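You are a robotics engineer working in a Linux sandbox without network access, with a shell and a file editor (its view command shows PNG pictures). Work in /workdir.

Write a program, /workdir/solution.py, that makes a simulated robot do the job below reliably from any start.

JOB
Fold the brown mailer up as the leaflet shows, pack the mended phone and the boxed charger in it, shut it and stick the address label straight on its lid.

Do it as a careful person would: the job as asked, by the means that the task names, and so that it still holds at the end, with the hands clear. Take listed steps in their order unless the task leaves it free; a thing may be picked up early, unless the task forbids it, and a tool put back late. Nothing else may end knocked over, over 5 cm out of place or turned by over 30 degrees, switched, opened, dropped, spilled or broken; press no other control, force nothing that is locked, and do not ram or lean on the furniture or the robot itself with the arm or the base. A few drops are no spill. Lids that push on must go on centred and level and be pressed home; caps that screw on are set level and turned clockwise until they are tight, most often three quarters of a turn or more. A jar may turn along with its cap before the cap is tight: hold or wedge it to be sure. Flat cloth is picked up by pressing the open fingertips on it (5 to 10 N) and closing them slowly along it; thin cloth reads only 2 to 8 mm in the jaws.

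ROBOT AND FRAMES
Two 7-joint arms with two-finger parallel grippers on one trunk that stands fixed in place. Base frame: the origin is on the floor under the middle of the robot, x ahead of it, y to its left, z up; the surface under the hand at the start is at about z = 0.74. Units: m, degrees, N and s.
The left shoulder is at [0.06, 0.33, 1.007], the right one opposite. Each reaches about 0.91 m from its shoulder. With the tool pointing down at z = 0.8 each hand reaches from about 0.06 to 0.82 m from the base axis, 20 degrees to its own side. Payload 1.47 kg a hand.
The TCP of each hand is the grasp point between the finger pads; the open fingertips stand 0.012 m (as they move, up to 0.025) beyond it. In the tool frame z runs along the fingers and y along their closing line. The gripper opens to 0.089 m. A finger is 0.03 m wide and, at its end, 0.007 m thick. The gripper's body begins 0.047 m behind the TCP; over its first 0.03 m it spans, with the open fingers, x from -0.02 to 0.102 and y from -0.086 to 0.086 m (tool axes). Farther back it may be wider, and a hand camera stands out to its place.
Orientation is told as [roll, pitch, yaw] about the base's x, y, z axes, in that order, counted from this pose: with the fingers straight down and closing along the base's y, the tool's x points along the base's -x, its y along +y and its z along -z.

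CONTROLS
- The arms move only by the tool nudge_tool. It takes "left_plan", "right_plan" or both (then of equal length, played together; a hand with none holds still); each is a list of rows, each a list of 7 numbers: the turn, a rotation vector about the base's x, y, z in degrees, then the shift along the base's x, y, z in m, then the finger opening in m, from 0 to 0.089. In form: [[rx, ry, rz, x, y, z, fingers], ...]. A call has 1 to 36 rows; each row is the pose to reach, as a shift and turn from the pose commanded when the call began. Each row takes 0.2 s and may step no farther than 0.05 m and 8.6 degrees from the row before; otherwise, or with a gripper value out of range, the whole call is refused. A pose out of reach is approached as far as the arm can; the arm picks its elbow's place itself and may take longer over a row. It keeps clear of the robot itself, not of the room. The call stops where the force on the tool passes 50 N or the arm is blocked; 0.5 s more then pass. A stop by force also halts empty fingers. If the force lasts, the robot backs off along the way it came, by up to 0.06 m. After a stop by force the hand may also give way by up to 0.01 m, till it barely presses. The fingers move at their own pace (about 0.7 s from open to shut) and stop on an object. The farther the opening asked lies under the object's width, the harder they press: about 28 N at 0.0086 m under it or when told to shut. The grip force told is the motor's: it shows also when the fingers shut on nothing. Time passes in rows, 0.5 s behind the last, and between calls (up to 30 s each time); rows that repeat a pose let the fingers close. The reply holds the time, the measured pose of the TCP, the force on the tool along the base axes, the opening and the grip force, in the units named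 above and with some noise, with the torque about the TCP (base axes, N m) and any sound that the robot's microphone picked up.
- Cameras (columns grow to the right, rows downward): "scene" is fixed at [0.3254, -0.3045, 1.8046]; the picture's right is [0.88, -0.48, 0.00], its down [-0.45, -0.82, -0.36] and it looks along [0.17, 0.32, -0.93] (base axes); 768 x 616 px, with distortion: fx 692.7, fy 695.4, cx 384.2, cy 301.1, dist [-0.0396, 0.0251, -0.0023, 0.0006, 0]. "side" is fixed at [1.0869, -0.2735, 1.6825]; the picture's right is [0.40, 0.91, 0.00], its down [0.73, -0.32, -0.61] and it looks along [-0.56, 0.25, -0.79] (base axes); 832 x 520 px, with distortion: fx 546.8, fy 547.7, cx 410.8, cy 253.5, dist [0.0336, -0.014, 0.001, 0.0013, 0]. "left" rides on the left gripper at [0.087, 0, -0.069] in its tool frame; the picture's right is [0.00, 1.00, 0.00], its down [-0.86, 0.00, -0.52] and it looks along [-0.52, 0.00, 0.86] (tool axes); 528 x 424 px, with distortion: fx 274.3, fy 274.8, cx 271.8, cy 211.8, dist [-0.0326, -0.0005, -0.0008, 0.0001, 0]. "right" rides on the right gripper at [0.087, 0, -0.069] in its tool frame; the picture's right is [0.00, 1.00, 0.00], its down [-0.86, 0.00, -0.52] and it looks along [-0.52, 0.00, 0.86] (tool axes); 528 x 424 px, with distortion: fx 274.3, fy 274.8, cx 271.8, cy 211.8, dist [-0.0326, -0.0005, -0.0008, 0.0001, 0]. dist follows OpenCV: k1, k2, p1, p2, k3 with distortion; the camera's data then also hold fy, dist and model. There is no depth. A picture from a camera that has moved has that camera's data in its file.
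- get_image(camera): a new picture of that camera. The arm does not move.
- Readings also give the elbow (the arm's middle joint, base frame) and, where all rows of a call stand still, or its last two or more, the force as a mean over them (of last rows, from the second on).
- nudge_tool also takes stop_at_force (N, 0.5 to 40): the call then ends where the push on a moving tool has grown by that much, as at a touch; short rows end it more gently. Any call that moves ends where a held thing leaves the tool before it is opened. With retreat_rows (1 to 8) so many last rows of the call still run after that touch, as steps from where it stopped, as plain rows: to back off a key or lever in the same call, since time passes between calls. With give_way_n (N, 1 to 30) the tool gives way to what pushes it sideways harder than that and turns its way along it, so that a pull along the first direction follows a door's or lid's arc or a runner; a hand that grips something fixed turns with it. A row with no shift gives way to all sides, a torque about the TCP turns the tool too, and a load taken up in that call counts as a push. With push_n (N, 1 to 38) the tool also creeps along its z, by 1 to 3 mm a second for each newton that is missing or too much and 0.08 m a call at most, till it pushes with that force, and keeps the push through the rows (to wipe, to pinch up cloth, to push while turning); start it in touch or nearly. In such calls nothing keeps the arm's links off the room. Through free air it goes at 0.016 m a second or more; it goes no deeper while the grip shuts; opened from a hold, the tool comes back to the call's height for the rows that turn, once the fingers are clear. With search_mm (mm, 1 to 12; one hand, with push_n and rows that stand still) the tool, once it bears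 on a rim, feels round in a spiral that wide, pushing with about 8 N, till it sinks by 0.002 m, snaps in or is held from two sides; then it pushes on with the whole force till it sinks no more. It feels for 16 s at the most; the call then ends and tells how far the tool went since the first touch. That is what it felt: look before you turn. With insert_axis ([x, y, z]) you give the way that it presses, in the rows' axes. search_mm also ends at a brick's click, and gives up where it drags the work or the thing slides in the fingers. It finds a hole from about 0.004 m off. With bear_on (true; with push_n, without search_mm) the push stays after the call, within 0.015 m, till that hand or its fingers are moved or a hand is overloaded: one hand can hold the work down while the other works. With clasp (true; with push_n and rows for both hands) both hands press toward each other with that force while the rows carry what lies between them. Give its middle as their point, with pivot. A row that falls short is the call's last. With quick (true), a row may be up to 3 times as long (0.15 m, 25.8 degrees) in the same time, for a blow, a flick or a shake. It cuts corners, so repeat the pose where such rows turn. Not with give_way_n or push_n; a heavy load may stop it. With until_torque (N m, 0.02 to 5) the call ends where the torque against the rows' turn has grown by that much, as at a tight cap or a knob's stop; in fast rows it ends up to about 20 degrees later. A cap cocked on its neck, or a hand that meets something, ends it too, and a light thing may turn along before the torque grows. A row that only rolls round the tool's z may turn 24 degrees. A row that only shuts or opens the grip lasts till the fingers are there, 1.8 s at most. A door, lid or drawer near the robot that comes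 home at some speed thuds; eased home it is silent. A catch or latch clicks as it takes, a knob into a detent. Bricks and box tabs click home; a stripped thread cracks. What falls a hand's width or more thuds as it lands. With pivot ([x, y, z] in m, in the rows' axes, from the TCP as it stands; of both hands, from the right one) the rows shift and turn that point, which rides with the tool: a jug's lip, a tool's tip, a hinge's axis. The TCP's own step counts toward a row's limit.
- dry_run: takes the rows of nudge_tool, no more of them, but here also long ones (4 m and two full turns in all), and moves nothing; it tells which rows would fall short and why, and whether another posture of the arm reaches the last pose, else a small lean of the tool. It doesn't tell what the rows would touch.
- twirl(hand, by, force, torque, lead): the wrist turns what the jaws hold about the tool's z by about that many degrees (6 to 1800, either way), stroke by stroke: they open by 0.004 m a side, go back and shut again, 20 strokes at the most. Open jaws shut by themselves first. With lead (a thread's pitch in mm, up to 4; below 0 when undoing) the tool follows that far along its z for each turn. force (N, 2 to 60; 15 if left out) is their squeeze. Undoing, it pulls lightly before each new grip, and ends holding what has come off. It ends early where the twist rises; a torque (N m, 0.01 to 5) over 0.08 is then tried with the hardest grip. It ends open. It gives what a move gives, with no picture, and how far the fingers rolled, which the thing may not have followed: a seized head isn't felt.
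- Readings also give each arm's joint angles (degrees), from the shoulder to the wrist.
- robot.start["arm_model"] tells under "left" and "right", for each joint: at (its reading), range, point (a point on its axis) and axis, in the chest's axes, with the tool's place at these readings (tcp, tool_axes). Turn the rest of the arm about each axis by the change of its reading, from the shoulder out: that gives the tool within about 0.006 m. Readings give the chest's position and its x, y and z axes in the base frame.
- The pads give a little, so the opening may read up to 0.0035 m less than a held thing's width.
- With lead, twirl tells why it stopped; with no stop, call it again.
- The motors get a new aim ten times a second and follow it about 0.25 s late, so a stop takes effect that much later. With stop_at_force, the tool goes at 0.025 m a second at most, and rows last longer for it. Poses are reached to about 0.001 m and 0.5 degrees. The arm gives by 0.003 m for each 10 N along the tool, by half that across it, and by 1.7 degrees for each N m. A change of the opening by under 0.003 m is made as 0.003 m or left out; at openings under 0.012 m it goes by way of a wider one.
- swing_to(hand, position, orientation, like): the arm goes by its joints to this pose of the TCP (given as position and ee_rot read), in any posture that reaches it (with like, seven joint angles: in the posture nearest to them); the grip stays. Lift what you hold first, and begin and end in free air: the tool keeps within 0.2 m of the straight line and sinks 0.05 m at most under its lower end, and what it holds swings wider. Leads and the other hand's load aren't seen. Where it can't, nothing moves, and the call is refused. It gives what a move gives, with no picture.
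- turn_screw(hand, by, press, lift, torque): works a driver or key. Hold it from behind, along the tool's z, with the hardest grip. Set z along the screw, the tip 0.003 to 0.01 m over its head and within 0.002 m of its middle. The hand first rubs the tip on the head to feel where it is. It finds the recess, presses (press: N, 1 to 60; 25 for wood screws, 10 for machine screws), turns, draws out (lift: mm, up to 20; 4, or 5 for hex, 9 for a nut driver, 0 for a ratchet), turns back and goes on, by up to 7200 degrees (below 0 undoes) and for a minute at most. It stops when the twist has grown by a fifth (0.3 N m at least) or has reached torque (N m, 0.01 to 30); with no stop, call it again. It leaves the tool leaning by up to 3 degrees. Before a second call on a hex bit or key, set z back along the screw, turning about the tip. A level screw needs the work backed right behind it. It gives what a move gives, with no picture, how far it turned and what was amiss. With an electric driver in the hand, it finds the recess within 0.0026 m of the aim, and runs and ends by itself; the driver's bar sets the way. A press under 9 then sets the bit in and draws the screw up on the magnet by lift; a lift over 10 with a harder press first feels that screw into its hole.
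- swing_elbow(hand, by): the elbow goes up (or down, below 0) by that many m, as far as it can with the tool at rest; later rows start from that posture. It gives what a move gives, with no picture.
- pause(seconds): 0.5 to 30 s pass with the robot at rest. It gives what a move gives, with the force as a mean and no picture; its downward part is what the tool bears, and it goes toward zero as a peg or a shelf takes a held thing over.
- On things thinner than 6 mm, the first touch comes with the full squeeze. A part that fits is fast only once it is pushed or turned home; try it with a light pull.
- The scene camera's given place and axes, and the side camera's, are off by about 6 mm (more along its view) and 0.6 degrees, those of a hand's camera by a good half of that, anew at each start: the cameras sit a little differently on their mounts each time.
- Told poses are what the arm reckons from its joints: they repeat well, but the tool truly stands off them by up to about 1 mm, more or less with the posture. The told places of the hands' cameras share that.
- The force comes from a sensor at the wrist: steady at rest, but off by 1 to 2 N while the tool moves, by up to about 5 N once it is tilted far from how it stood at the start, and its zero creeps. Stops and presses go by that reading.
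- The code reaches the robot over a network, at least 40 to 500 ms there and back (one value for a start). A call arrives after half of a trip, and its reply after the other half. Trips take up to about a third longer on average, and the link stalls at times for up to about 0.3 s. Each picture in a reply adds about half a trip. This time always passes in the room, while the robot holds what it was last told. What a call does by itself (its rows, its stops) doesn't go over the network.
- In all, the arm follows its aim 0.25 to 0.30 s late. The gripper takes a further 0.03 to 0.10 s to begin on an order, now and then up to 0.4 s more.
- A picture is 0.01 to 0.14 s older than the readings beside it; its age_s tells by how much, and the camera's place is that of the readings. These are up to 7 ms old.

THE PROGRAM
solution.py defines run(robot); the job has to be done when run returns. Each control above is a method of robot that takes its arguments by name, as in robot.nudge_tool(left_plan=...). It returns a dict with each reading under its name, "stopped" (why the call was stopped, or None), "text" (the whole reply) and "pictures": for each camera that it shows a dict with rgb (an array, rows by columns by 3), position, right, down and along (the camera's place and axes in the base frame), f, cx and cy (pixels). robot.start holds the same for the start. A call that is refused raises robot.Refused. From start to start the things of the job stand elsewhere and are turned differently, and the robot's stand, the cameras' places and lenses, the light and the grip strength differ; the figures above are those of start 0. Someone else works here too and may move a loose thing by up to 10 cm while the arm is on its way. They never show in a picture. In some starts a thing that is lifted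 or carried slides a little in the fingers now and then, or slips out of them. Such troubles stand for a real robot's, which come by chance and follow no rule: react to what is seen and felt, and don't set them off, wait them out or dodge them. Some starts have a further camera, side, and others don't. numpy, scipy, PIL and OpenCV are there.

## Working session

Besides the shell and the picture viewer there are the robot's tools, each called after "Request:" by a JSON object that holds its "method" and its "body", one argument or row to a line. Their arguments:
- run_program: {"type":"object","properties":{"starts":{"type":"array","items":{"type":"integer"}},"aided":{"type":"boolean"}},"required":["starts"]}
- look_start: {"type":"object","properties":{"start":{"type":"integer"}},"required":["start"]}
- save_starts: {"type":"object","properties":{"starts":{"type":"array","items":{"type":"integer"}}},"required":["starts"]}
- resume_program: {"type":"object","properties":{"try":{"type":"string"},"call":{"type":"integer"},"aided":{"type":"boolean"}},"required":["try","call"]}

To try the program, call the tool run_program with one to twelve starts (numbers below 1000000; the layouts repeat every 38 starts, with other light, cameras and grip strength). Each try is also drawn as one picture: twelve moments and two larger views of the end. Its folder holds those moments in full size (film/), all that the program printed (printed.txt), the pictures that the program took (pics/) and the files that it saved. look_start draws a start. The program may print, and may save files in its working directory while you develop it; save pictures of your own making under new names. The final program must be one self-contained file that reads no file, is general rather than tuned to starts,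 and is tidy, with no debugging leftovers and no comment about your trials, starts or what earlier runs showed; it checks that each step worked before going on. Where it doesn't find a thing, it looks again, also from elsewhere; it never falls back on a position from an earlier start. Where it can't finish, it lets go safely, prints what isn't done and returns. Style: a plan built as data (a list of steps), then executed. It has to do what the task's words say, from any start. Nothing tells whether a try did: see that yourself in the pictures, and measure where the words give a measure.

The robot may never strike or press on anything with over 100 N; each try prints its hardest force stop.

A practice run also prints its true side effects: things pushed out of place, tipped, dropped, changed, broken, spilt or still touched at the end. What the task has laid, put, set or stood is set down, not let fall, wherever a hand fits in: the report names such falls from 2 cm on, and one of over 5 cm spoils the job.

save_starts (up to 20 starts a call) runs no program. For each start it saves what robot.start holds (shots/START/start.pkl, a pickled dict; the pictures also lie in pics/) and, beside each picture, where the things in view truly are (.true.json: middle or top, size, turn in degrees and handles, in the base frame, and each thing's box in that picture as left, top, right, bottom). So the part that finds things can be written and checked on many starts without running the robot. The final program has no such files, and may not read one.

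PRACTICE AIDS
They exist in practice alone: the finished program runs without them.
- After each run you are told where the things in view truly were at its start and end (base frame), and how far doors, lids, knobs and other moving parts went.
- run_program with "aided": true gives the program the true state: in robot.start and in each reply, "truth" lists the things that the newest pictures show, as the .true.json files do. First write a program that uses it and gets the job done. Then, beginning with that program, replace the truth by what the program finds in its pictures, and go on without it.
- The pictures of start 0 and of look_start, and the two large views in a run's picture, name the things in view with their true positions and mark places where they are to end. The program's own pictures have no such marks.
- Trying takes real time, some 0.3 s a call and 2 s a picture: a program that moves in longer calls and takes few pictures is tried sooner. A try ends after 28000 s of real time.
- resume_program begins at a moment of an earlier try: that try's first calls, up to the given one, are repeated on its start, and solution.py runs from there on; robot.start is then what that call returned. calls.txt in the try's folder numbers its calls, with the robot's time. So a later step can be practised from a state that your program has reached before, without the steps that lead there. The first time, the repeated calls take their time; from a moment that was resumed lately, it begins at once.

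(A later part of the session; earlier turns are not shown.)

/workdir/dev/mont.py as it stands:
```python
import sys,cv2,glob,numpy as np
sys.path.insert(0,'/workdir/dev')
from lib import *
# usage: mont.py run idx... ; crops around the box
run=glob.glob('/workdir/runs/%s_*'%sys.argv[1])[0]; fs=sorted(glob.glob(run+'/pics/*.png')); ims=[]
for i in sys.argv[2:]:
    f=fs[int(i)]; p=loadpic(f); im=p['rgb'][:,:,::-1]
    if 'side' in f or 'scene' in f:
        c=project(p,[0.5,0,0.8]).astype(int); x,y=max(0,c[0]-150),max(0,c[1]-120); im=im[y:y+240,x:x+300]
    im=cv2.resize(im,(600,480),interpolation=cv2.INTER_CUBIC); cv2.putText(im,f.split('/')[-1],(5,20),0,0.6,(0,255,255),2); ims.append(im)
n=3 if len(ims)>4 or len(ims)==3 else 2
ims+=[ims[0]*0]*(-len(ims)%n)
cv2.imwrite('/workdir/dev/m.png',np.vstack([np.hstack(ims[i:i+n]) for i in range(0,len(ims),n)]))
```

```bash
cd /workdir; head -14 runs/030_start5/printed.txt; ls runs/030_start5/pics/*.png | wc -l; python3 dev/mont.py 030 -16 -15 -14 -13 -12 -11
```

```text
## start [0.511, 0.005, 0.741] -91.0 0 F=66 B=70 lfe=63 rfe=65 lbe=59 rbe=57
## clear [0.511, 0.005, 0.741] -91.0 0 lfe=63 rfe=65 lbe=59 rbe=57 lw=15 rw=14
pinched | l -50 44 27 F1.0 0.1 4.1 o2.8 | r -31 -150 190 F0.0 0.1 -0.1 o0.0
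## front pinched [0.512, 0.005, 0.741] -91.0 0 F=90 B=67 lfe=63 rfe=65 lbe=59 lw=15 rw=14
ears | l -52 45 27 F0.5 0.7 4.4 o2.8 | r 3 -90 23 F-0.4 -2.4 3.1 o3.5
## ears pinched [0.512, 0.005, 0.741] -91.0 0 F=90 B=66 lfe=63 rfe=90 lbe=59 rbe=88 rw=14
## loose [0.517, 0.006, 0.741] -94.0 0 F=74 B=65 lfe=63 rfe=85 lbe=59 rbe=84 rw=14
half | l -60 45 128 F-0.5 0.3 0.1 o44.1 | r 4 -88 23 F-4.6 -1.3 16.7 o3.2
## half [0.521, 0.007, 0.742] -95.0 0 F=74 B=66 lfe=63 rfe=90 lbe=59 rbe=90 rw=14
tilted | l 6 253 29 F-0.2 0.2 0.1 o0.0 | r 3 -94 22 F-3.5 -2.5 14.1 o3.2
## tilted [0.521, 0.007, 0.754] -95.0 8 F=75 B=66 rfe=88 rbe=88 ro=8 rw=14
   J [-18  33   7 112  48  63 -50] [  39   19  -10  132   14   17 -158]
inner | l 7 131 62 F-0.3 4.6 5.7 o0.0 | r 3 -95 20 F0.1 -1.1 12.4 o4.6
## inner [0.522, 0.007, 0.748] -96.0 4 lfe=77 rfe=84 lbe=73 rbe=85 lo=56 lt=7 li=5 ro=5 lw=15
19
```

View /workdir/dev/m.png

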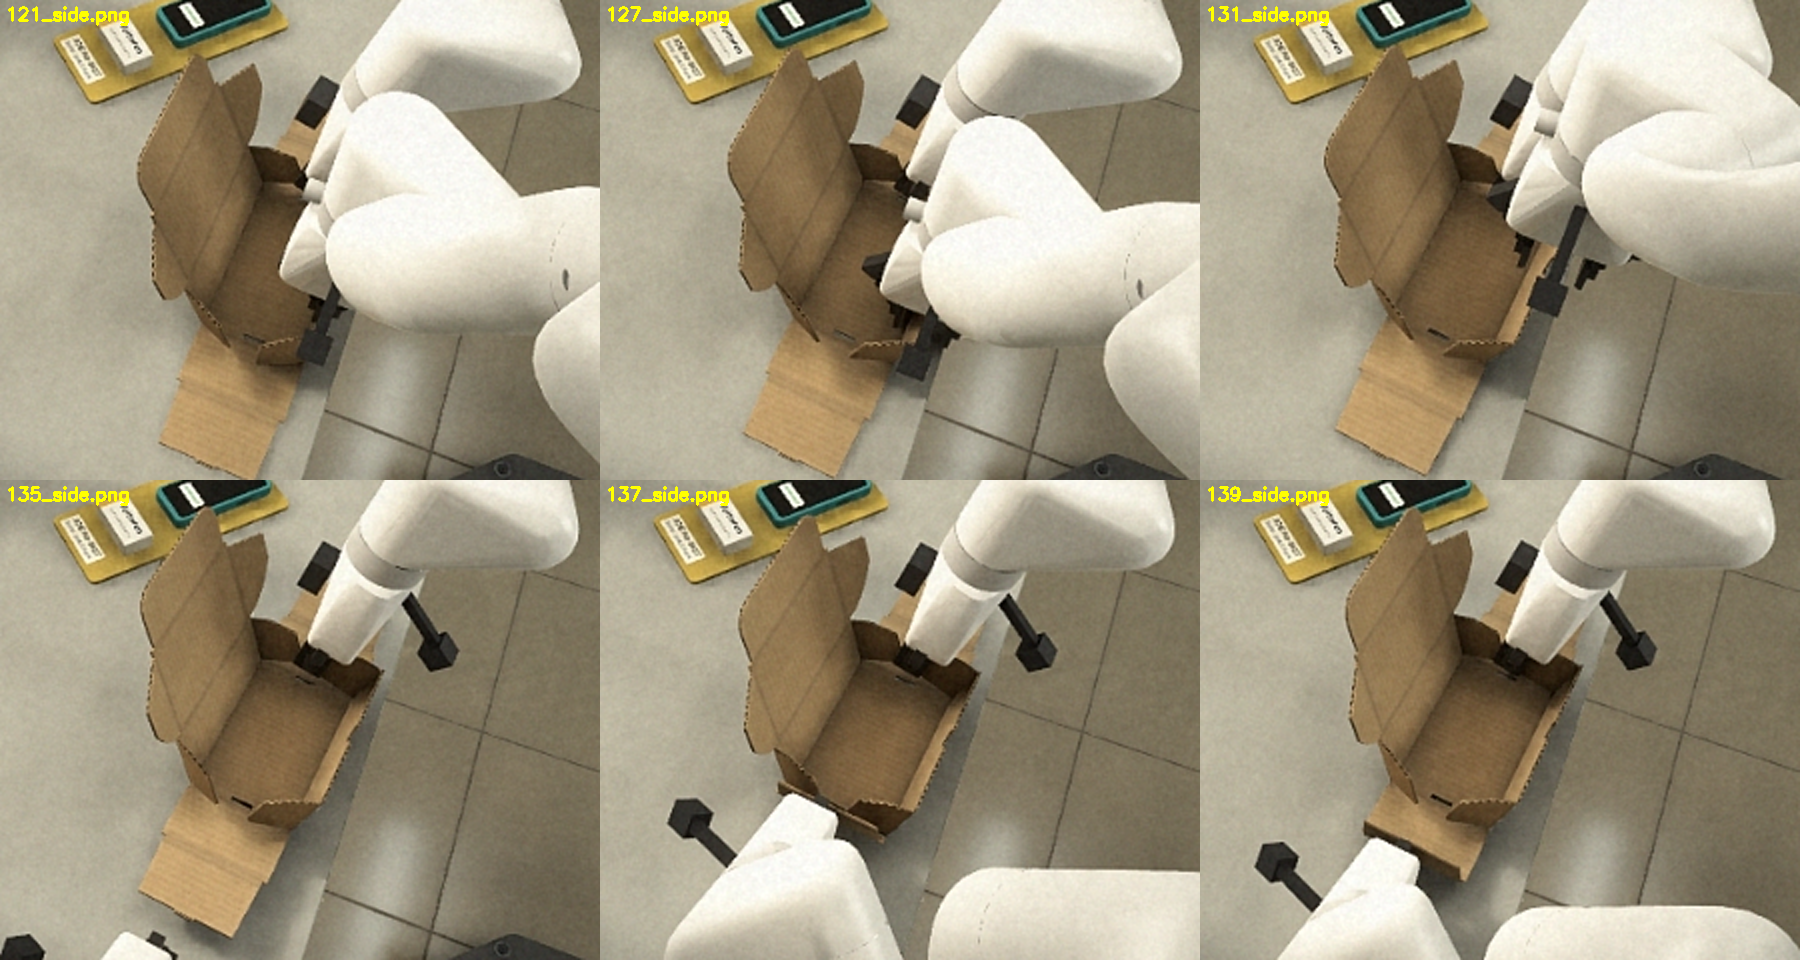

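```bash
cd /workdir; ls; echo ------; cat dev/mo.py
```

```text
dev
pics
runs
shots
solution.py
start0
------
import numpy as np, cv2, time
from collections import namedtuple
from scipy.spatial.transform import Rotation as Rot
TABLE=740.0
X,Y,Z=np.eye(3)
DOWN=np.diag([-1.,1.,-1.])
HAND={1:'left',-1:'right'}
def rot(axis,deg): return Rot.from_rotvec(np.asarray(axis,float)*np.radians(deg)).as_matrix()
def cosd(a): return np.cos(np.radians(a))
def sind(a): return np.sin(np.radians(a))
def tip_reach(g): return np.interp(g,[0,4,15,30,50,70,89],[24.1,24.5,25.2,24.8,22.9,18.7,12.3])
# pose vector: tip x,y,z (mm), yaw, lean toward x, lean toward y (deg), opening (mm)
def attitude(q): return rot([-q[5],q[4],0],1)@rot(Z,q[3])@DOWN
def tcp(q):
    R=attitude(q); return q[:3]-R[:,2]*tip_reach(q[6]),R
def angle(A,B): return np.degrees(Rot.from_matrix(A@B.T).magnitude())
def pose_like(q,tip,R):
    q=q.copy(); q[:3]=tip; u=-R[:,2]
    q[4:6]=u[:2]/max(np.hypot(*u[:2]),1e-9)*np.degrees(np.arccos(np.clip(u[2],-1,1)))
    M=rot([-q[5],q[4],0],-1)@R@DOWN; q[3]+=(np.degrees(np.arctan2(M[1,0],M[0,0]))-q[3]+180)%360-180
    return q
def turned(q,about,axis,deg):
    M=rot(axis,deg); return pose_like(q,about+M@(q[:3]-about),M@attitude(q))
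class Frame:
    def __init__(s,x,y,yaw): s.o=np.array([x,y,TABLE]); s.yaw=yaw; s.R=rot(Z,yaw)
    def p(s,u): return s.o+np.asarray(u,float)@s.R.T
    def inv(s,p): return (np.asarray(p)-s.o)@s.R
    def pose(s,side,at,yaw=0,lean=(0,0),grip=0,off=(0,0,0)):
        """given for the left hand; mirrored for side -1.  off: tool point that is put at 'at'"""
        l=s.R[:2,:2]@[lean[0],side*lean[1]]
        q=np.array([0,0,0,180+side*(yaw-180)+s.yaw,*l,grip],float)
        q[:3]=s.p([at[0],side*at[1],at[2]])-attitude(q)@[off[0],side*off[1],off[2]]
        return q
class Arms:
    def __init__(s,robot):
        s.r=robot; s.now=robot.start; s.q={}; s.aim={}; s.F=None
        for h in HAND:
            s.q[h]=np.zeros(7); p,R=s.measured(h); j=s.now[HAND[h]+'_joint angles']
            s.q[h][6]=min(89,1000*s.now[HAND[h]+'_opening'])
            s.q[h][6]*=s.q[h][6]>4; s.q[h][3]=s.guess_yaw(h); s.sync(h)
    def guess_yaw(s,h):
        j=s.now[HAND[h]+'_joint angles']; p,R=s.measured(h)
        az=np.degrees(np.arctan2(p[1]-330*h,p[0]-60))
        return 180+az+h*(j[6]+j[4]*cosd(j[5]))
    def measured(s,h): return 1000*np.array(s.now[HAND[h]+'_position']),Rot.from_euler('xyz',s.now[HAND[h]+'_ee_rot'],degrees=True).as_matrix()@DOWN
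    def opening(s,h): return 1000*s.now[HAND[h]+'_opening']
    def force(s,h): return np.array(s.now[HAND[h]+'_ft_force'])
    def tip(s,h):
        p,R=s.measured(h); return p+R[:,2]*tip_reach(s.opening(h))
    def sync(s,h):
        p,R=s.aim[h]=s.measured(h); s.q[h]=pose_like(s.q[h],p+R[:,2]*tip_reach(s.q[h][6]),R)
    def move(s,ways,step=40,turn=7.5,hold=0,**kw):
        n=max(map(len,ways.values())); cur={h:s.q[h] for h in ways}; rows=[]
        for i in range(n):
            to={h:np.array(w[min(i,len(w)-1)],float) for h,w in ways.items()}
            need=max(max(np.linalg.norm(tcp(to[h])[0]-tcp(cur[h])[0])/step,np.linalg.norm(to[h][3:6]-cur[h][3:6])/turn) for h in ways)
            k=max(1,int(np.ceil(need-1e-6)))
            rows+=[{h:cur[h]+(to[h]-cur[h])*j/k for h in ways} for j in range(1,k+1)]; cur=to
        rows+=[rows[-1]]*hold
        while rows:
            n=next((i for i,r in enumerate(rows[:36]) if any(angle(attitude(r[h]),s.aim[h][1])>170 for h in ways)),36)
            part,rows=rows[:n],rows[n:]; plans={}
            for h in ways:
                p0,R0=s.aim[h]
                plans[HAND[h]+'_plan']=[[*np.degrees(Rot.from_matrix(tcp(r[h])[1]@R0.T).as_rotvec()).tolist(),*((tcp(r[h])[0]-p0)/1000).tolist(),float(np.clip(r[h][6],0,89))/1000] for r in part]
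            s.now=s.r.nudge_tool(**plans,**kw)
            for h in ways: s.q[h]=part[-1][h]; s.aim[h]=tcp(s.q[h])
            notes=[l for l in s.now['text'].split('\n') if not l.startswith(('clock','left_','right_','chest','left joints','right joints','stopped in row','stops so far'))]
            if notes: print('  note:',str(notes)[:400])
            short=any('short' in l for l in notes)
            if s.now['stopped'] or short or 'push_n' in kw:
                for h in ways: s.sync(h)
                if s.now['stopped'] or short:
                    if s.now['stopped'] and 'as was asked' not in s.now['stopped']: print('  stopped:',s.now['stopped'][:200])
                    return False
        return True
    def shifted(s,h,d=(0,0,0),grip=None):
        q=s.q[h].copy(); q[:3]+=d
        if grip is not None: q[6]=grip
        return q
    def reach(s,h,way,**kw):
        s.move({h:way},hold=1,**kw); s.sync(h)
    def press(s,h,q,force=20):
        hover=q.copy(); hover[2]+=4
        s.reach(h,[hover]); s.move({h:[s.shifted(h)]},hold=6,push_n=force,bear_on=True,insert_axis=[0,0,-1])
    def lift(s,h,by=30):
        s.move({h:[s.shifted(h,(0,0,by))]},step=15,hold=1); s.sync(h)
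    def look(s,cam):
        s.img=s.r.get_image(camera=cam); return s.img['pictures'][cam]
    def rep(s,tag=''):
        print(tag,*['| %s %.0f %.0f %.0f F%.1f %.1f %.1f o%.1f'%(HAND[h][0],*s.F.inv(s.tip(h)),*s.force(h),s.opening(h)) for h in HAND])
    def joints(s): print('   J',*[np.round(s.now[HAND[h]+'_joint angles']).astype(int) for h in HAND])
def lowest(q):
    c=np.array([[x,sy*(q[6]/2+y),0] for x in(-15,15) for sy in(-1,1) for y in(0,6.5)])
    return (c@attitude(q).T)[:,2].min()
def on(q,z):
    q=q.copy(); q[2]=TABLE+z-lowest(q); return q
def up(q,d):
    q=q.copy(); q[2]+=d; return q
def at_z(q,z):
    q=q.copy(); q[2]=TABLE+z; return q
def things(r): return {t['name']:t for t in r.get('truth',[])}
SH={'front wall':'F','back wall':'B','lid':'lid','tuck flap':'tuck','left front ear':'lfe','right front ear':'rfe','left back ear':'lbe','right back ear':'rbe','left outer wall':'lo','left wall top':'lt','left inner wall':'li','right outer wall':'ro','right wall top':'rt','right inner wall':'ri','left lid wing':'lw','right lid wing':'rw'}
def true_frame(T):
    m=T['brown mailer']; yaw=m['yaw']+90
    pts=[(T['brown mailer '+k]['pivot'][:2],v) for k,v in (('left outer wall',(0,.0933)),('right outer wall',(0,-.0933)),('front wall',(-.0515,0)),('back wall',(.0515,0))) if 'brown mailer '+k in T]+[(m['centre'][:2],(0,0))]
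    A=np.array([p for p,_ in pts]); B=np.array([v for _,v in pts])
    if np.ptp(B,axis=0).max()>0.15:
        a=A-A.mean(0); c=B-B.mean(0); yaw=np.degrees(np.arctan2((c[:,0]*a[:,1]-c[:,1]*a[:,0]).sum(),(a*c).sum()))
    o=1000*(A.mean(0)-rot(Z,yaw)[:2,:2]@B.mean(0))
    return Frame(o[0],o[1],yaw)
def state(a,tag='',cams=('side',),frame=True):
    T={}
    for c in cams:
        a.look(c); T.update(things(a.img))
    m=T.get('brown mailer',{})
    if frame and m: a.F=true_frame(T)
    a.A={v:T['brown mailer '+k]['now'] for k,v in SH.items() if 'brown mailer '+k in T}; a.T=T
    if tag: print('##',tag,m.get('centre'),m.get('yaw'),m.get('tilt'),' '.join('%s=%.0f'%kv for kv in a.A.items() if abs(kv[1])>1.5))
    return a.F
W=Frame(0,0,0)
```

```bash
cd /workdir; cat dev/s1.py; echo ------; cat dev/s2.py; ls runs | tail -40
```

```text
def park(a,yaws):
    a.move({h:[at_z(a.q[h],260),W.pose(h,(420,230,260),yaws[h])] for h in yaws},hold=1)
    for h in yaws: a.sync(h)
def drag(a,goal):
    for i in range(3):
        F=state(a,'drag')
        if np.hypot(*(F.o-goal.o)[:2])<5 and abs(F.yaw-goal.yaw)<1.5: break
        def P(F,h):
            q=F.pose(h,(20,125,3),180,grip=0); q[3]-=F.yaw*0; return q
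        a.move({h:[up(P(F,h),60),up(P(F,h),4)] for h in HAND},hold=1)
        a.move({h:[a.shifted(h)] for h in HAND},hold=4,push_n=6)
        n=int(max(np.hypot(*(F.o-goal.o)[:2]),abs(F.yaw-goal.yaw)*2.2)/6)+1
        def Q(t,h):
            q=P(Frame(*(F.o+(goal.o-F.o)*t)[:2],F.yaw+(goal.yaw-F.yaw)*t),h); q[2]=a.q[h][2]; return q
        a.move({h:[Q(t,h) for t in np.linspace(0,1.0,n+1)[1:]] for h in HAND},hold=1,push_n=6); a.rep('dragged')
        a.move({h:[a.shifted(h,(0,0,60))] for h in HAND},hold=1)
        for h in HAND: a.sync(h)
def arc(c,r,angles,sign=1,n=0):
    """points at r from the crease c=(u,z); angle 0 along sign*u; n outward of the panel"""
    return [(c[0]+sign*(r*cosd(t)+n*sind(t)),c[1]+r*sind(t)-n*cosd(t)) for t in angles]

def raise_base(a):
    F=a.F
    hold=on(F.pose(-1,(95,30,3),90,(15,5)),3)
    S=lambda u,z,yaw=-90:a.F.pose(1,(u,-30,z),yaw,(-45,0),off=(0,6.5,0))
    a.move({-1:[up(hold,150),up(hold,150),up(hold,20)],1:[F.pose(1,(-60,60,150),60),S(-130,100,0),S(-160,40)]})
    a.press(-1,hold,22); a.rep('hold'); state(a,'held'); a.joints()
    a.reach(1,[S(-130,-35)]); a.move({1:[S(-90,-35)]},hold=1)
    a.move({1:[S(*p) for p in arc((51.5,1.5),142,np.arange(0,101,4),-1,1.5)]},step=15,hold=1); a.rep('raised'); a.joints()
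    a.move({1:[S(*p) for p in arc((51.5,1.5),142,np.arange(100,29,-6),-1,1.5)]+[S(-150,90)]},step=20)
def lay_base(a):
    a.lift(-1,30)
    P=lambda u,z:a.F.pose(-1,(u,30,z),90)
    a.move({-1:[P(110,150)]+[P(*p) for p in arc((51.5,1.5),85,np.arange(75,4,-5),-1,-8)]},step=20,hold=1); a.lift(-1,40); state(a,'laid')
def bend_back(a):
    F=a.F
    hold=on(F.pose(1,(-28,-20,3),-90,(-50,0)),3)
    a.move({-1:[at_z(a.q[-1],230),F.pose(-1,(60,104,230),180),F.pose(-1,(190,104,200),270)],1:[a.q[1],a.q[1],up(hold,40)]})
    a.press(1,hold,22); a.rep('hold'); F=state(a,'held'); a.joints()
    def P(b): return F.pose(-1,(65.5+151*cosd(b),104,151*sind(b)-np.interp(b,(50,90),(32,17))) if b<90 else (59.5+134*cosd(b),104,134*sind(b)+1.5),270)
    a.reach(-1,[F.pose(-1,(195,104,65),270)])
    a.move({-1:[P(b) for b in np.arange(41,139,4)]},step=15,hold=1); a.rep('130'); state(a,'bent',frame=False)
    for i in range(2): a.move({-1:[P(b) for b in (130,115,100,90,100,115,130,137)]},step=20,hold=1)
    a.move({-1:[P(b) for b in np.arange(130,59,-10)]+[up(P(60),150)]}); state(a,'free')
def fold_front(a):
    F=a.F
    a.lift(1,25)
    hold=on(F.pose(-1,(15,50,3),10),3)
    S=lambda u,z:a.F.pose(1,(u,45,z),-90,(-45,0),off=(0,6.5,0))
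    a.move({1:[S(-160,60)],-1:[at_z(a.q[-1],260),F.pose(-1,(0,100,260),120),F.pose(-1,(-10,50,200),10),up(hold,20)]})
    a.press(-1,hold,22); a.rep('hold'); F=state(a,'held'); a.joints()
    a.reach(1,[S(-130,-35)]); a.move({1:[S(-90,-35),S(-90,10),S(-100,14)]},step=12)
    A=lambda angles:[S(*p) for p in arc((-51.5,1.5),50,angles,-1,2)]
    a.move({1:A(np.arange(25,140,6))},step=12,hold=1); a.rep('130'); state(a,'bent',frame=False)
    for i in range(2): a.move({1:A([125,110,95,110,125,138])},step=20,hold=1)
    a.move({1:A([125,110,95,80])+[S(-110,70),S(-120,130)]}); state(a,'free')
    a.move({1:[F.pose(1,(-120,80,170),0,(-45,0)),F.pose(1,(-80,150,170),90),F.pose(1,(-80,170,170),180)]})
    a.lift(-1,30)
def fold_ears(a,h):
    F=a.F
    hold=on(F.pose(-h,(-12,30,3),10),3)
    E=lambda k,du,v,z=28:a.F.pose(h,(k*(57-du),v,z),195,(0,55))
    a.move({h:[at_z(a.q[h],170),F.pose(h,(-80,170,170),180)],-h:[at_z(a.q[-h],170),F.pose(-h,(-70,150,170),a.q[-h][3]*-h+180*(1+h)),F.pose(-h,(-50,100,170),10),up(hold,120),up(hold,20)]})
    a.press(-h,hold,20); a.rep('hold'); F=state(a,'held')
    path=[(-30,122),(0,120),(15,108),(30,98),(36,90),(36,79),(36,95),(36,79),(36,100),(36,135)]
    a.reach(h,[E(-1,-35,150,110),E(-1,-35,122)]); a.joints()
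    a.move({h:[E(-1,*p) for p in path[:6]]},step=10,hold=1); a.rep('ear'); state(a,'front ear',frame=False)
    a.move({h:[E(-1,*p) for p in path[6:]]+[E(1,0,165,30),E(1,-35,165),E(1,-35,122)]},step=20)
    a.move({h:[E(1,*p) for p in path[:6]]},step=10,hold=1); a.rep('ear'); state(a,'back ear',frame=False)
    a.move({h:[E(1,*p) for p in path[6:]]+[E(1,60,170,60)]},step=20); state(a,'ears')
    a.lift(-h,30)
def run(robot):
    a=Arms(robot)
    park(a,{1:180,-1:180}); drag(a,Frame(430+67,0,0))
    raise_base(a); lay_base(a); bend_back(a); fold_front(a); fold_ears(a,1); fold_ears(a,-1)
------
def pinch_front(a,h):
    F=a.F
    G=lambda z,g:F.pose(h,(-51.5,45,z),270,grip=g)
    a.reach(h,[G(110,72),G(24,72)])
    a.move({h:[G(24,g) for g in (60,48,36,24,12,0)]},hold=3); a.rep('pinched')
def bear(a,h,force): a.move({h:[a.shifted(h)]},hold=5,push_n=force,bear_on=True,insert_axis=[0,0,-1])
def EARS(F,h,u,v,z,g,lean=12): return F.pose(h,(u,v,z),4,(-lean,0),g)
def square(a,h):
    """h pinches both ears of its side and pushes them down"""
    F=a.F
    G=lambda *p:EARS(F,h,*p)
    a.reach(h,[G(10,103,110,50),G(10,103,22,50)])
    a.move({h:[G(10,100,22,38),G(9,99,22,32),G(7,96,22,28),G(5,94,22,20),G(3,91,22,13),G(2,90,22,0)]},hold=3); a.rep('ears'); state(a,'ears pinched',frame=False)
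    a.move({-h:[a.shifted(-h,grip=44)]},hold=2); a.press(-h,F.pose(-h,(-60,45,3),270,grip=44),8)
    a.move({h:[G(1.5,90,23,10)]},hold=4); state(a,'loose',frame=False)
    a.move({h:[G(1.5,90,23,0)]},hold=3)
    a.lift(-h,130)
    a.move({h:[G(1.5,90,13,0,10)]},step=3,hold=3); a.rep('half'); state(a,'half')
def side_wall(a,h):
    F=a.F; U=7; TH=8
    def C(v,z,lv=50,g=0): return F.pose(h,(U,v,z),180,(0,lv),g,off=(0,6.5+g/2,0))
    def L(v,z,lv,g): return F.pose(h,(U,v,z),180,(0,lv),g,off=(0,-g/2,0))
    T=lambda q,t=TH:turned(q,F.p((0,-93.3*h,0)),F.R[:,0],h*t)
    q0=a.q[-h].copy()
    a.move({h:[at_z(a.q[h],200),F.pose(h,(-60,220,200),180),C(250,120),T(C(250,-14,56))]},hold=1)
    a.move({-h:[T(q0,t) for t in (3,6,TH)]},hold=2); a.rep('tilted'); state(a,'tilted',frame=False); a.joints()
    a.move({h:[T(C(v,z,56)) for v,z in [(200,-14)]+arc((159,4),40,np.arange(0,136,9),1,2)]},step=8,hold=1); a.rep('inner'); state(a,'inner',frame=False)
    a.move({h:[T(C(v,z,56)) for v,z in arc((159,4),40,(120,100,80),1,2)+[(195,35),(185,-12),(143,-12)]]},step=12,hold=1); a.rep('under'); state(a,'under',frame=False)
    a.move({h:[C(139,25)],-h:[q0]},step=3,turn=2,hold=1); a.rep('level'); state(a,'level',frame=False)
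    a.move({h:[C(*p) for p in arc((93.3,1.5),52,np.arange(32,81,6),1,2)]},step=8,hold=1); a.rep('up'); state(a,'up',frame=False)
    a.move({-h:[EARS(F,-h,1.5,90,4,0,5)]},step=3,hold=2); bear(a,-h,15); a.rep('square'); state(a,'square',frame=False)
    a.move({h:[L(110,46,50,15),L(110,46,48,30),L(104,50,40,45),L(97,50,30,52)]},step=4,hold=1); a.rep('open'); state(a,'open',frame=False); a.joints()
    for way in ([L(96,44,22,52),L(96,38,15,46)],[L(96,36,11,36),L(96,36,8,26)],[L(95.5,37,5,18)]):
        a.move({h:way},step=4,hold=1); a.rep('roll'); state(a,'roll',frame=False)
    a.joints()
    P=lambda z,g=0:F.pose(h,(U,90,z),180,(0,3),g)
    a.move({h:[P(40)]},hold=4); a.rep('pinch'); state(a,'pinched',frame=False)
    a.move({h:[P(30)]},step=3,hold=2); a.rep('home'); state(a,'home',frame=False)
    a.move({h:[P(36,30)]},hold=3); a.rep('open'); state(a,'open',frame=False)
def run(robot):
    a=Arms(robot); F=state(a,'start')
    a.move({1:[at_z(a.q[1],190),F.pose(1,(-90,170,230),10),F.pose(1,(-90,170,230),180),F.pose(1,(-60,100,200),270)],-1:[F.pose(-1,(-30,190,170),195,(0,30)),F.pose(-1,(-90,200,190),180),F.pose(-1,(-90,200,190),0),F.pose(-1,(-30,150,190),0)]})
    F=state(a,'clear')
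    pinch_front(a,1); state(a,'front pinched')
    square(a,-1); side_wall(a,1)
003_start6
004_start5
005_start5
006_start5
007_start5
008_start5
009_start5
010_start5
011_start5
012_start5
013_start5
014_start5
015_start5
016_start5
017_start5
018_start5
019_start5
020_start5
021_start5
022_start5
023_start5
024_start5
025_start5
026_start5
027_start5
028_start5
029_start5
030_start5
```

View /workdir/start0/pics/000_scene.png

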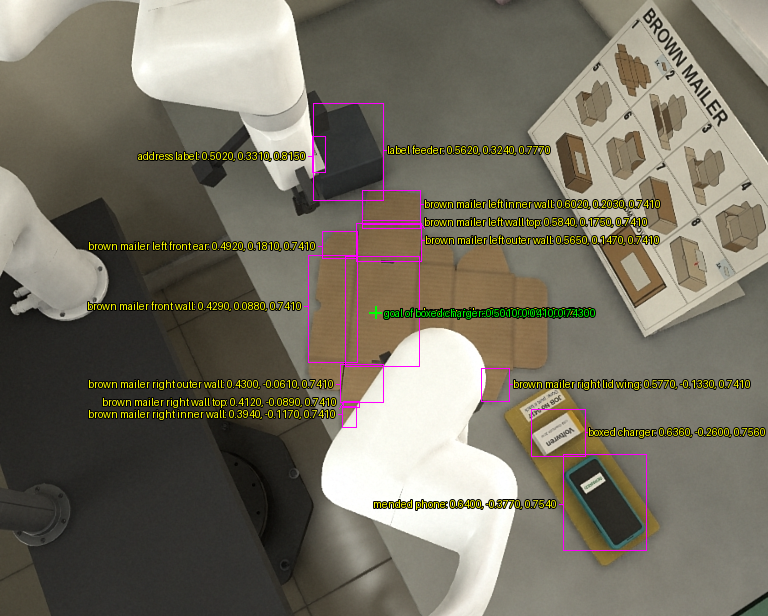

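```bash
cd /workdir; ls dev pics runs/029_start5 runs/029_start5/pics; cat runs/029_start5/printed.txt | cut -c1-260; cat dev/mont.py
```

```text
dev:
base.py
e1.py
e10.py
e2.py
e3.py
e3b.py
e4.py
e5.py
e6.py
e7.py
e8.py
e9.py
edge0.py
edges.json
geo.py
kin.py
lay.py
leaf.png
lib.py
m.png
mo.py
mont.py
o.py
o2.py
s1.py
s2.py
summ.py
t1.py
t2.py

pics:

runs/029_start5:
calls.txt
film
film.png
pics
printed.txt
solution.py

runs/029_start5/pics:
110_side.json
110_side.png
114_side.json
114_side.png
118_side.json
118_side.png
121_side.json
121_side.png
127_side.json
127_side.png
131_side.json
131_side.png
133_side.json
133_side.png
137_side.json
137_side.png
139_side.json
139_side.png
141_side.json
141_side.png
145_side.json
145_side.png
147_side.json
147_side.png
149_side.json
149_side.png
151_side.json
151_side.png
153_side.json
153_side.png
156_side.json
156_side.png
158_side.json
158_side.png
160_side.json
160_side.png
## start [0.511, 0.005, 0.741] -91.0 0 F=66 B=70 lfe=63 rfe=65 lbe=59 rbe=57
## clear [0.511, 0.005, 0.741] -91.0 0 lfe=63 rfe=65 lbe=59 rbe=57 lw=15 rw=14
pinched | l -50 45 26 F0.5 0.3 4.9 o2.8 | r -31 -150 190 F-0.1 0.0 -0.2 o0.0
## front pinched [0.513, 0.006, 0.741] -91.0 0 F=90 B=67 lfe=63 rfe=65 lbe=59 lw=15 rw=14
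ears | l -52 44 26 F-0.3 0.8 5.2 o2.8 | r 3 -90 20 F2.3 -1.0 1.4 o3.2
## ears pinched [0.513, 0.006, 0.741] -91.0 0 F=90 B=66 lfe=63 rfe=90 lbe=59 rbe=90 rw=14
## loose [0.511, 0.006, 0.741] -91.0 0 F=74 B=65 lfe=63 rfe=85 lbe=59 rbe=85 rw=14
down | l -59 45 127 F-0.5 0.3 0.2 o44.1 | r 3 -89 12 F-3.8 -1.3 12.2 o2.8
## ears down [0.513, 0.007, 0.741] -91.0 0 F=84 B=75 lfe=63 rfe=90 rbe=90 lw=15 rw=14
borne | l -59 45 127 F-0.3 0.2 0.1 o44.1 | r 3 -89 9 F-1.9 -0.9 11.4 o2.8
## alone [0.513, 0.007, 0.741] -91.0 0 F=87 B=78 lfe=63 rfe=90 rbe=90 lw=15 rw=14
tilted | l 2 252 33 F-0.5 0.1 0.3 o0.0 | r 3 -91 6 F-0.4 1.5 10.5 o2.8
## tilted [0.513, 0.006, 0.756] -91.0 9 F=92 B=84 rfe=90 rbe=90 ro=9 rw=14
   J [-10  26  -1 122  55  61 -53] [  36   22   -7  130   20   17 -167]
inner | l 3 129 64 F0.1 1.8 1.3 o0.0 | r 3 -91 6 F-3.5 0.1 14.1 o3.2
## inner [0.514, 0.006, 0.755] -91.0 8 lfe=63 rfe=90 lbe=59 rbe=90 lo=2 lt=118 li=9 ro=8 lw=15
under | l 2 147 19 F0.2 1.0 0.2 o0.0 | r 3 -91 6 F-3.7 -0.9 16.2 o3.2
## under [0.514, 0.006, 0.756] -91.0 9 F=92 lfe=63 rfe=89 lbe=59 rbe=89 lo=2 lt=72 li=2 ro=9
level | l 3 146 18 F0.5 5.0 -5.0 o0.0 | r 4 -91 6 F-5.4 -6.2 14.9 o6.6
## level [0.514, 0.006, 0.755] -91.0 8 F=91 lfe=63 rfe=91 lbe=59 rbe=91 lo=4 lt=68 li=2 ro=8
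up | l 7 113 49 F0.1 14.1 0.6 o0.0 | r 6 -95 7 F-1.8 -9.3 14.2 o12.9
## up [0.517, 0.001, 0.766] -92.0 16 F=85 lfe=65 rfe=94 lbe=59 rbe=94 lo=19 lt=69 ro=16
open | l 3 74 63 F-1.0 1.2 0.7 o50.4 | r 5 -92 6 F-0.5 -3.3 14.0 o2.8
## open [0.516, 0.005, 0.742] -91.0 0 lfe=88 rfe=90 lbe=88 rbe=90 lo=86 lt=76 li=3 ro=5 lw=15
   J [ 12  17   8 125  47  37 -19] [  48   24  -18  126    6   23 -152]
roll | l 7 75 48 F-0.1 4.6 8.8 o47.9 | r 5 -92 6 F-0.5 -3.2 13.6 o2.8
## roll [0.517, 0.005, 0.741] -92.0 0 lfe=89 rfe=90 lbe=88 rbe=90 lo=86 lt=77 li=31 ro=5 lw=18
roll | l 12 83 42 F2.6 5.2 15.1 o30.8 | r 5 -91 5 F-0.6 -3.2 13.7 o2.8
## roll [0.517, 0.005, 0.741] -92.0 0 lfe=89 rfe=90 lbe=89 rbe=90 lo=88 lt=72 li=67 ro=5 lw=21
roll | l 12 86 41 F2.6 3.5 14.6 o19.6 | r 5 -91 5 F-1.0 -3.2 14.4 o2.8
## roll [0.517, 0.005, 0.741] -92.0 0 lfe=89 rfe=90 lbe=89 rbe=90 lo=89 lt=68 li=93 ro=5 lw=22
   J [ 30  20  -5 122  12  33  16] [  48   24  -18  126    6   23 -152]
pinch | l 12 88 40 F4.4 1.6 11.6 o12.3 | r 5 -91 5 F-0.5 -2.8 13.4 o2.8
## pinched [0.517, 0.005, 0.741] -92.0 0 lfe=89 rfe=90 lbe=90 rbe=90 lo=90 lt=66 li=110 ro=5 lw=25
home | l 12 88 40 F-4.8 6.9 30.8 o12.3 | r 5 -91 5 F0.7 -2.8 13.2 o2.8
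## home [0.517, 0.005, 0.741] -92.0 0 lfe=89 rfe=90 lbe=90 rbe=90 lo=90 lt=65 li=111 ro=4 lw=25
import sys,cv2,glob,numpy as np
sys.path.insert(0,'/workdir/dev')
from lib import *
# usage: mont.py run idx... ; crops around the box
run=glob.glob('/workdir/runs/%s_*'%sys.argv[1])[0]; fs=sorted(glob.glob(run+'/pics/*.png')); ims=[]
for i in sys.argv[2:]:
    f=fs[int(i)]; p=loadpic(f); im=p['rgb'][:,:,::-1]
    if 'side' in f or 'scene' in f:
        c=project(p,[0.5,0,0.8]).astype(int); x,y=max(0,c[0]-150),max(0,c[1]-120); im=im[y:y+240,x:x+300]
    im=cv2.resize(im,(600,480),interpolation=cv2.INTER_CUBIC); cv2.putText(im,f.split('/')[-1],(5,20),0,0.6,(0,255,255),2); ims.append(im)
n=3 if len(ims)>4 or len(ims)==3 else 2
ims+=[ims[0]*0]*(-len(ims)%n)
cv2.imwrite('/workdir/dev/m.png',np.vstack([np.hstack(ims[i:i+n]) for i in range(0,len(ims),n)]))
```

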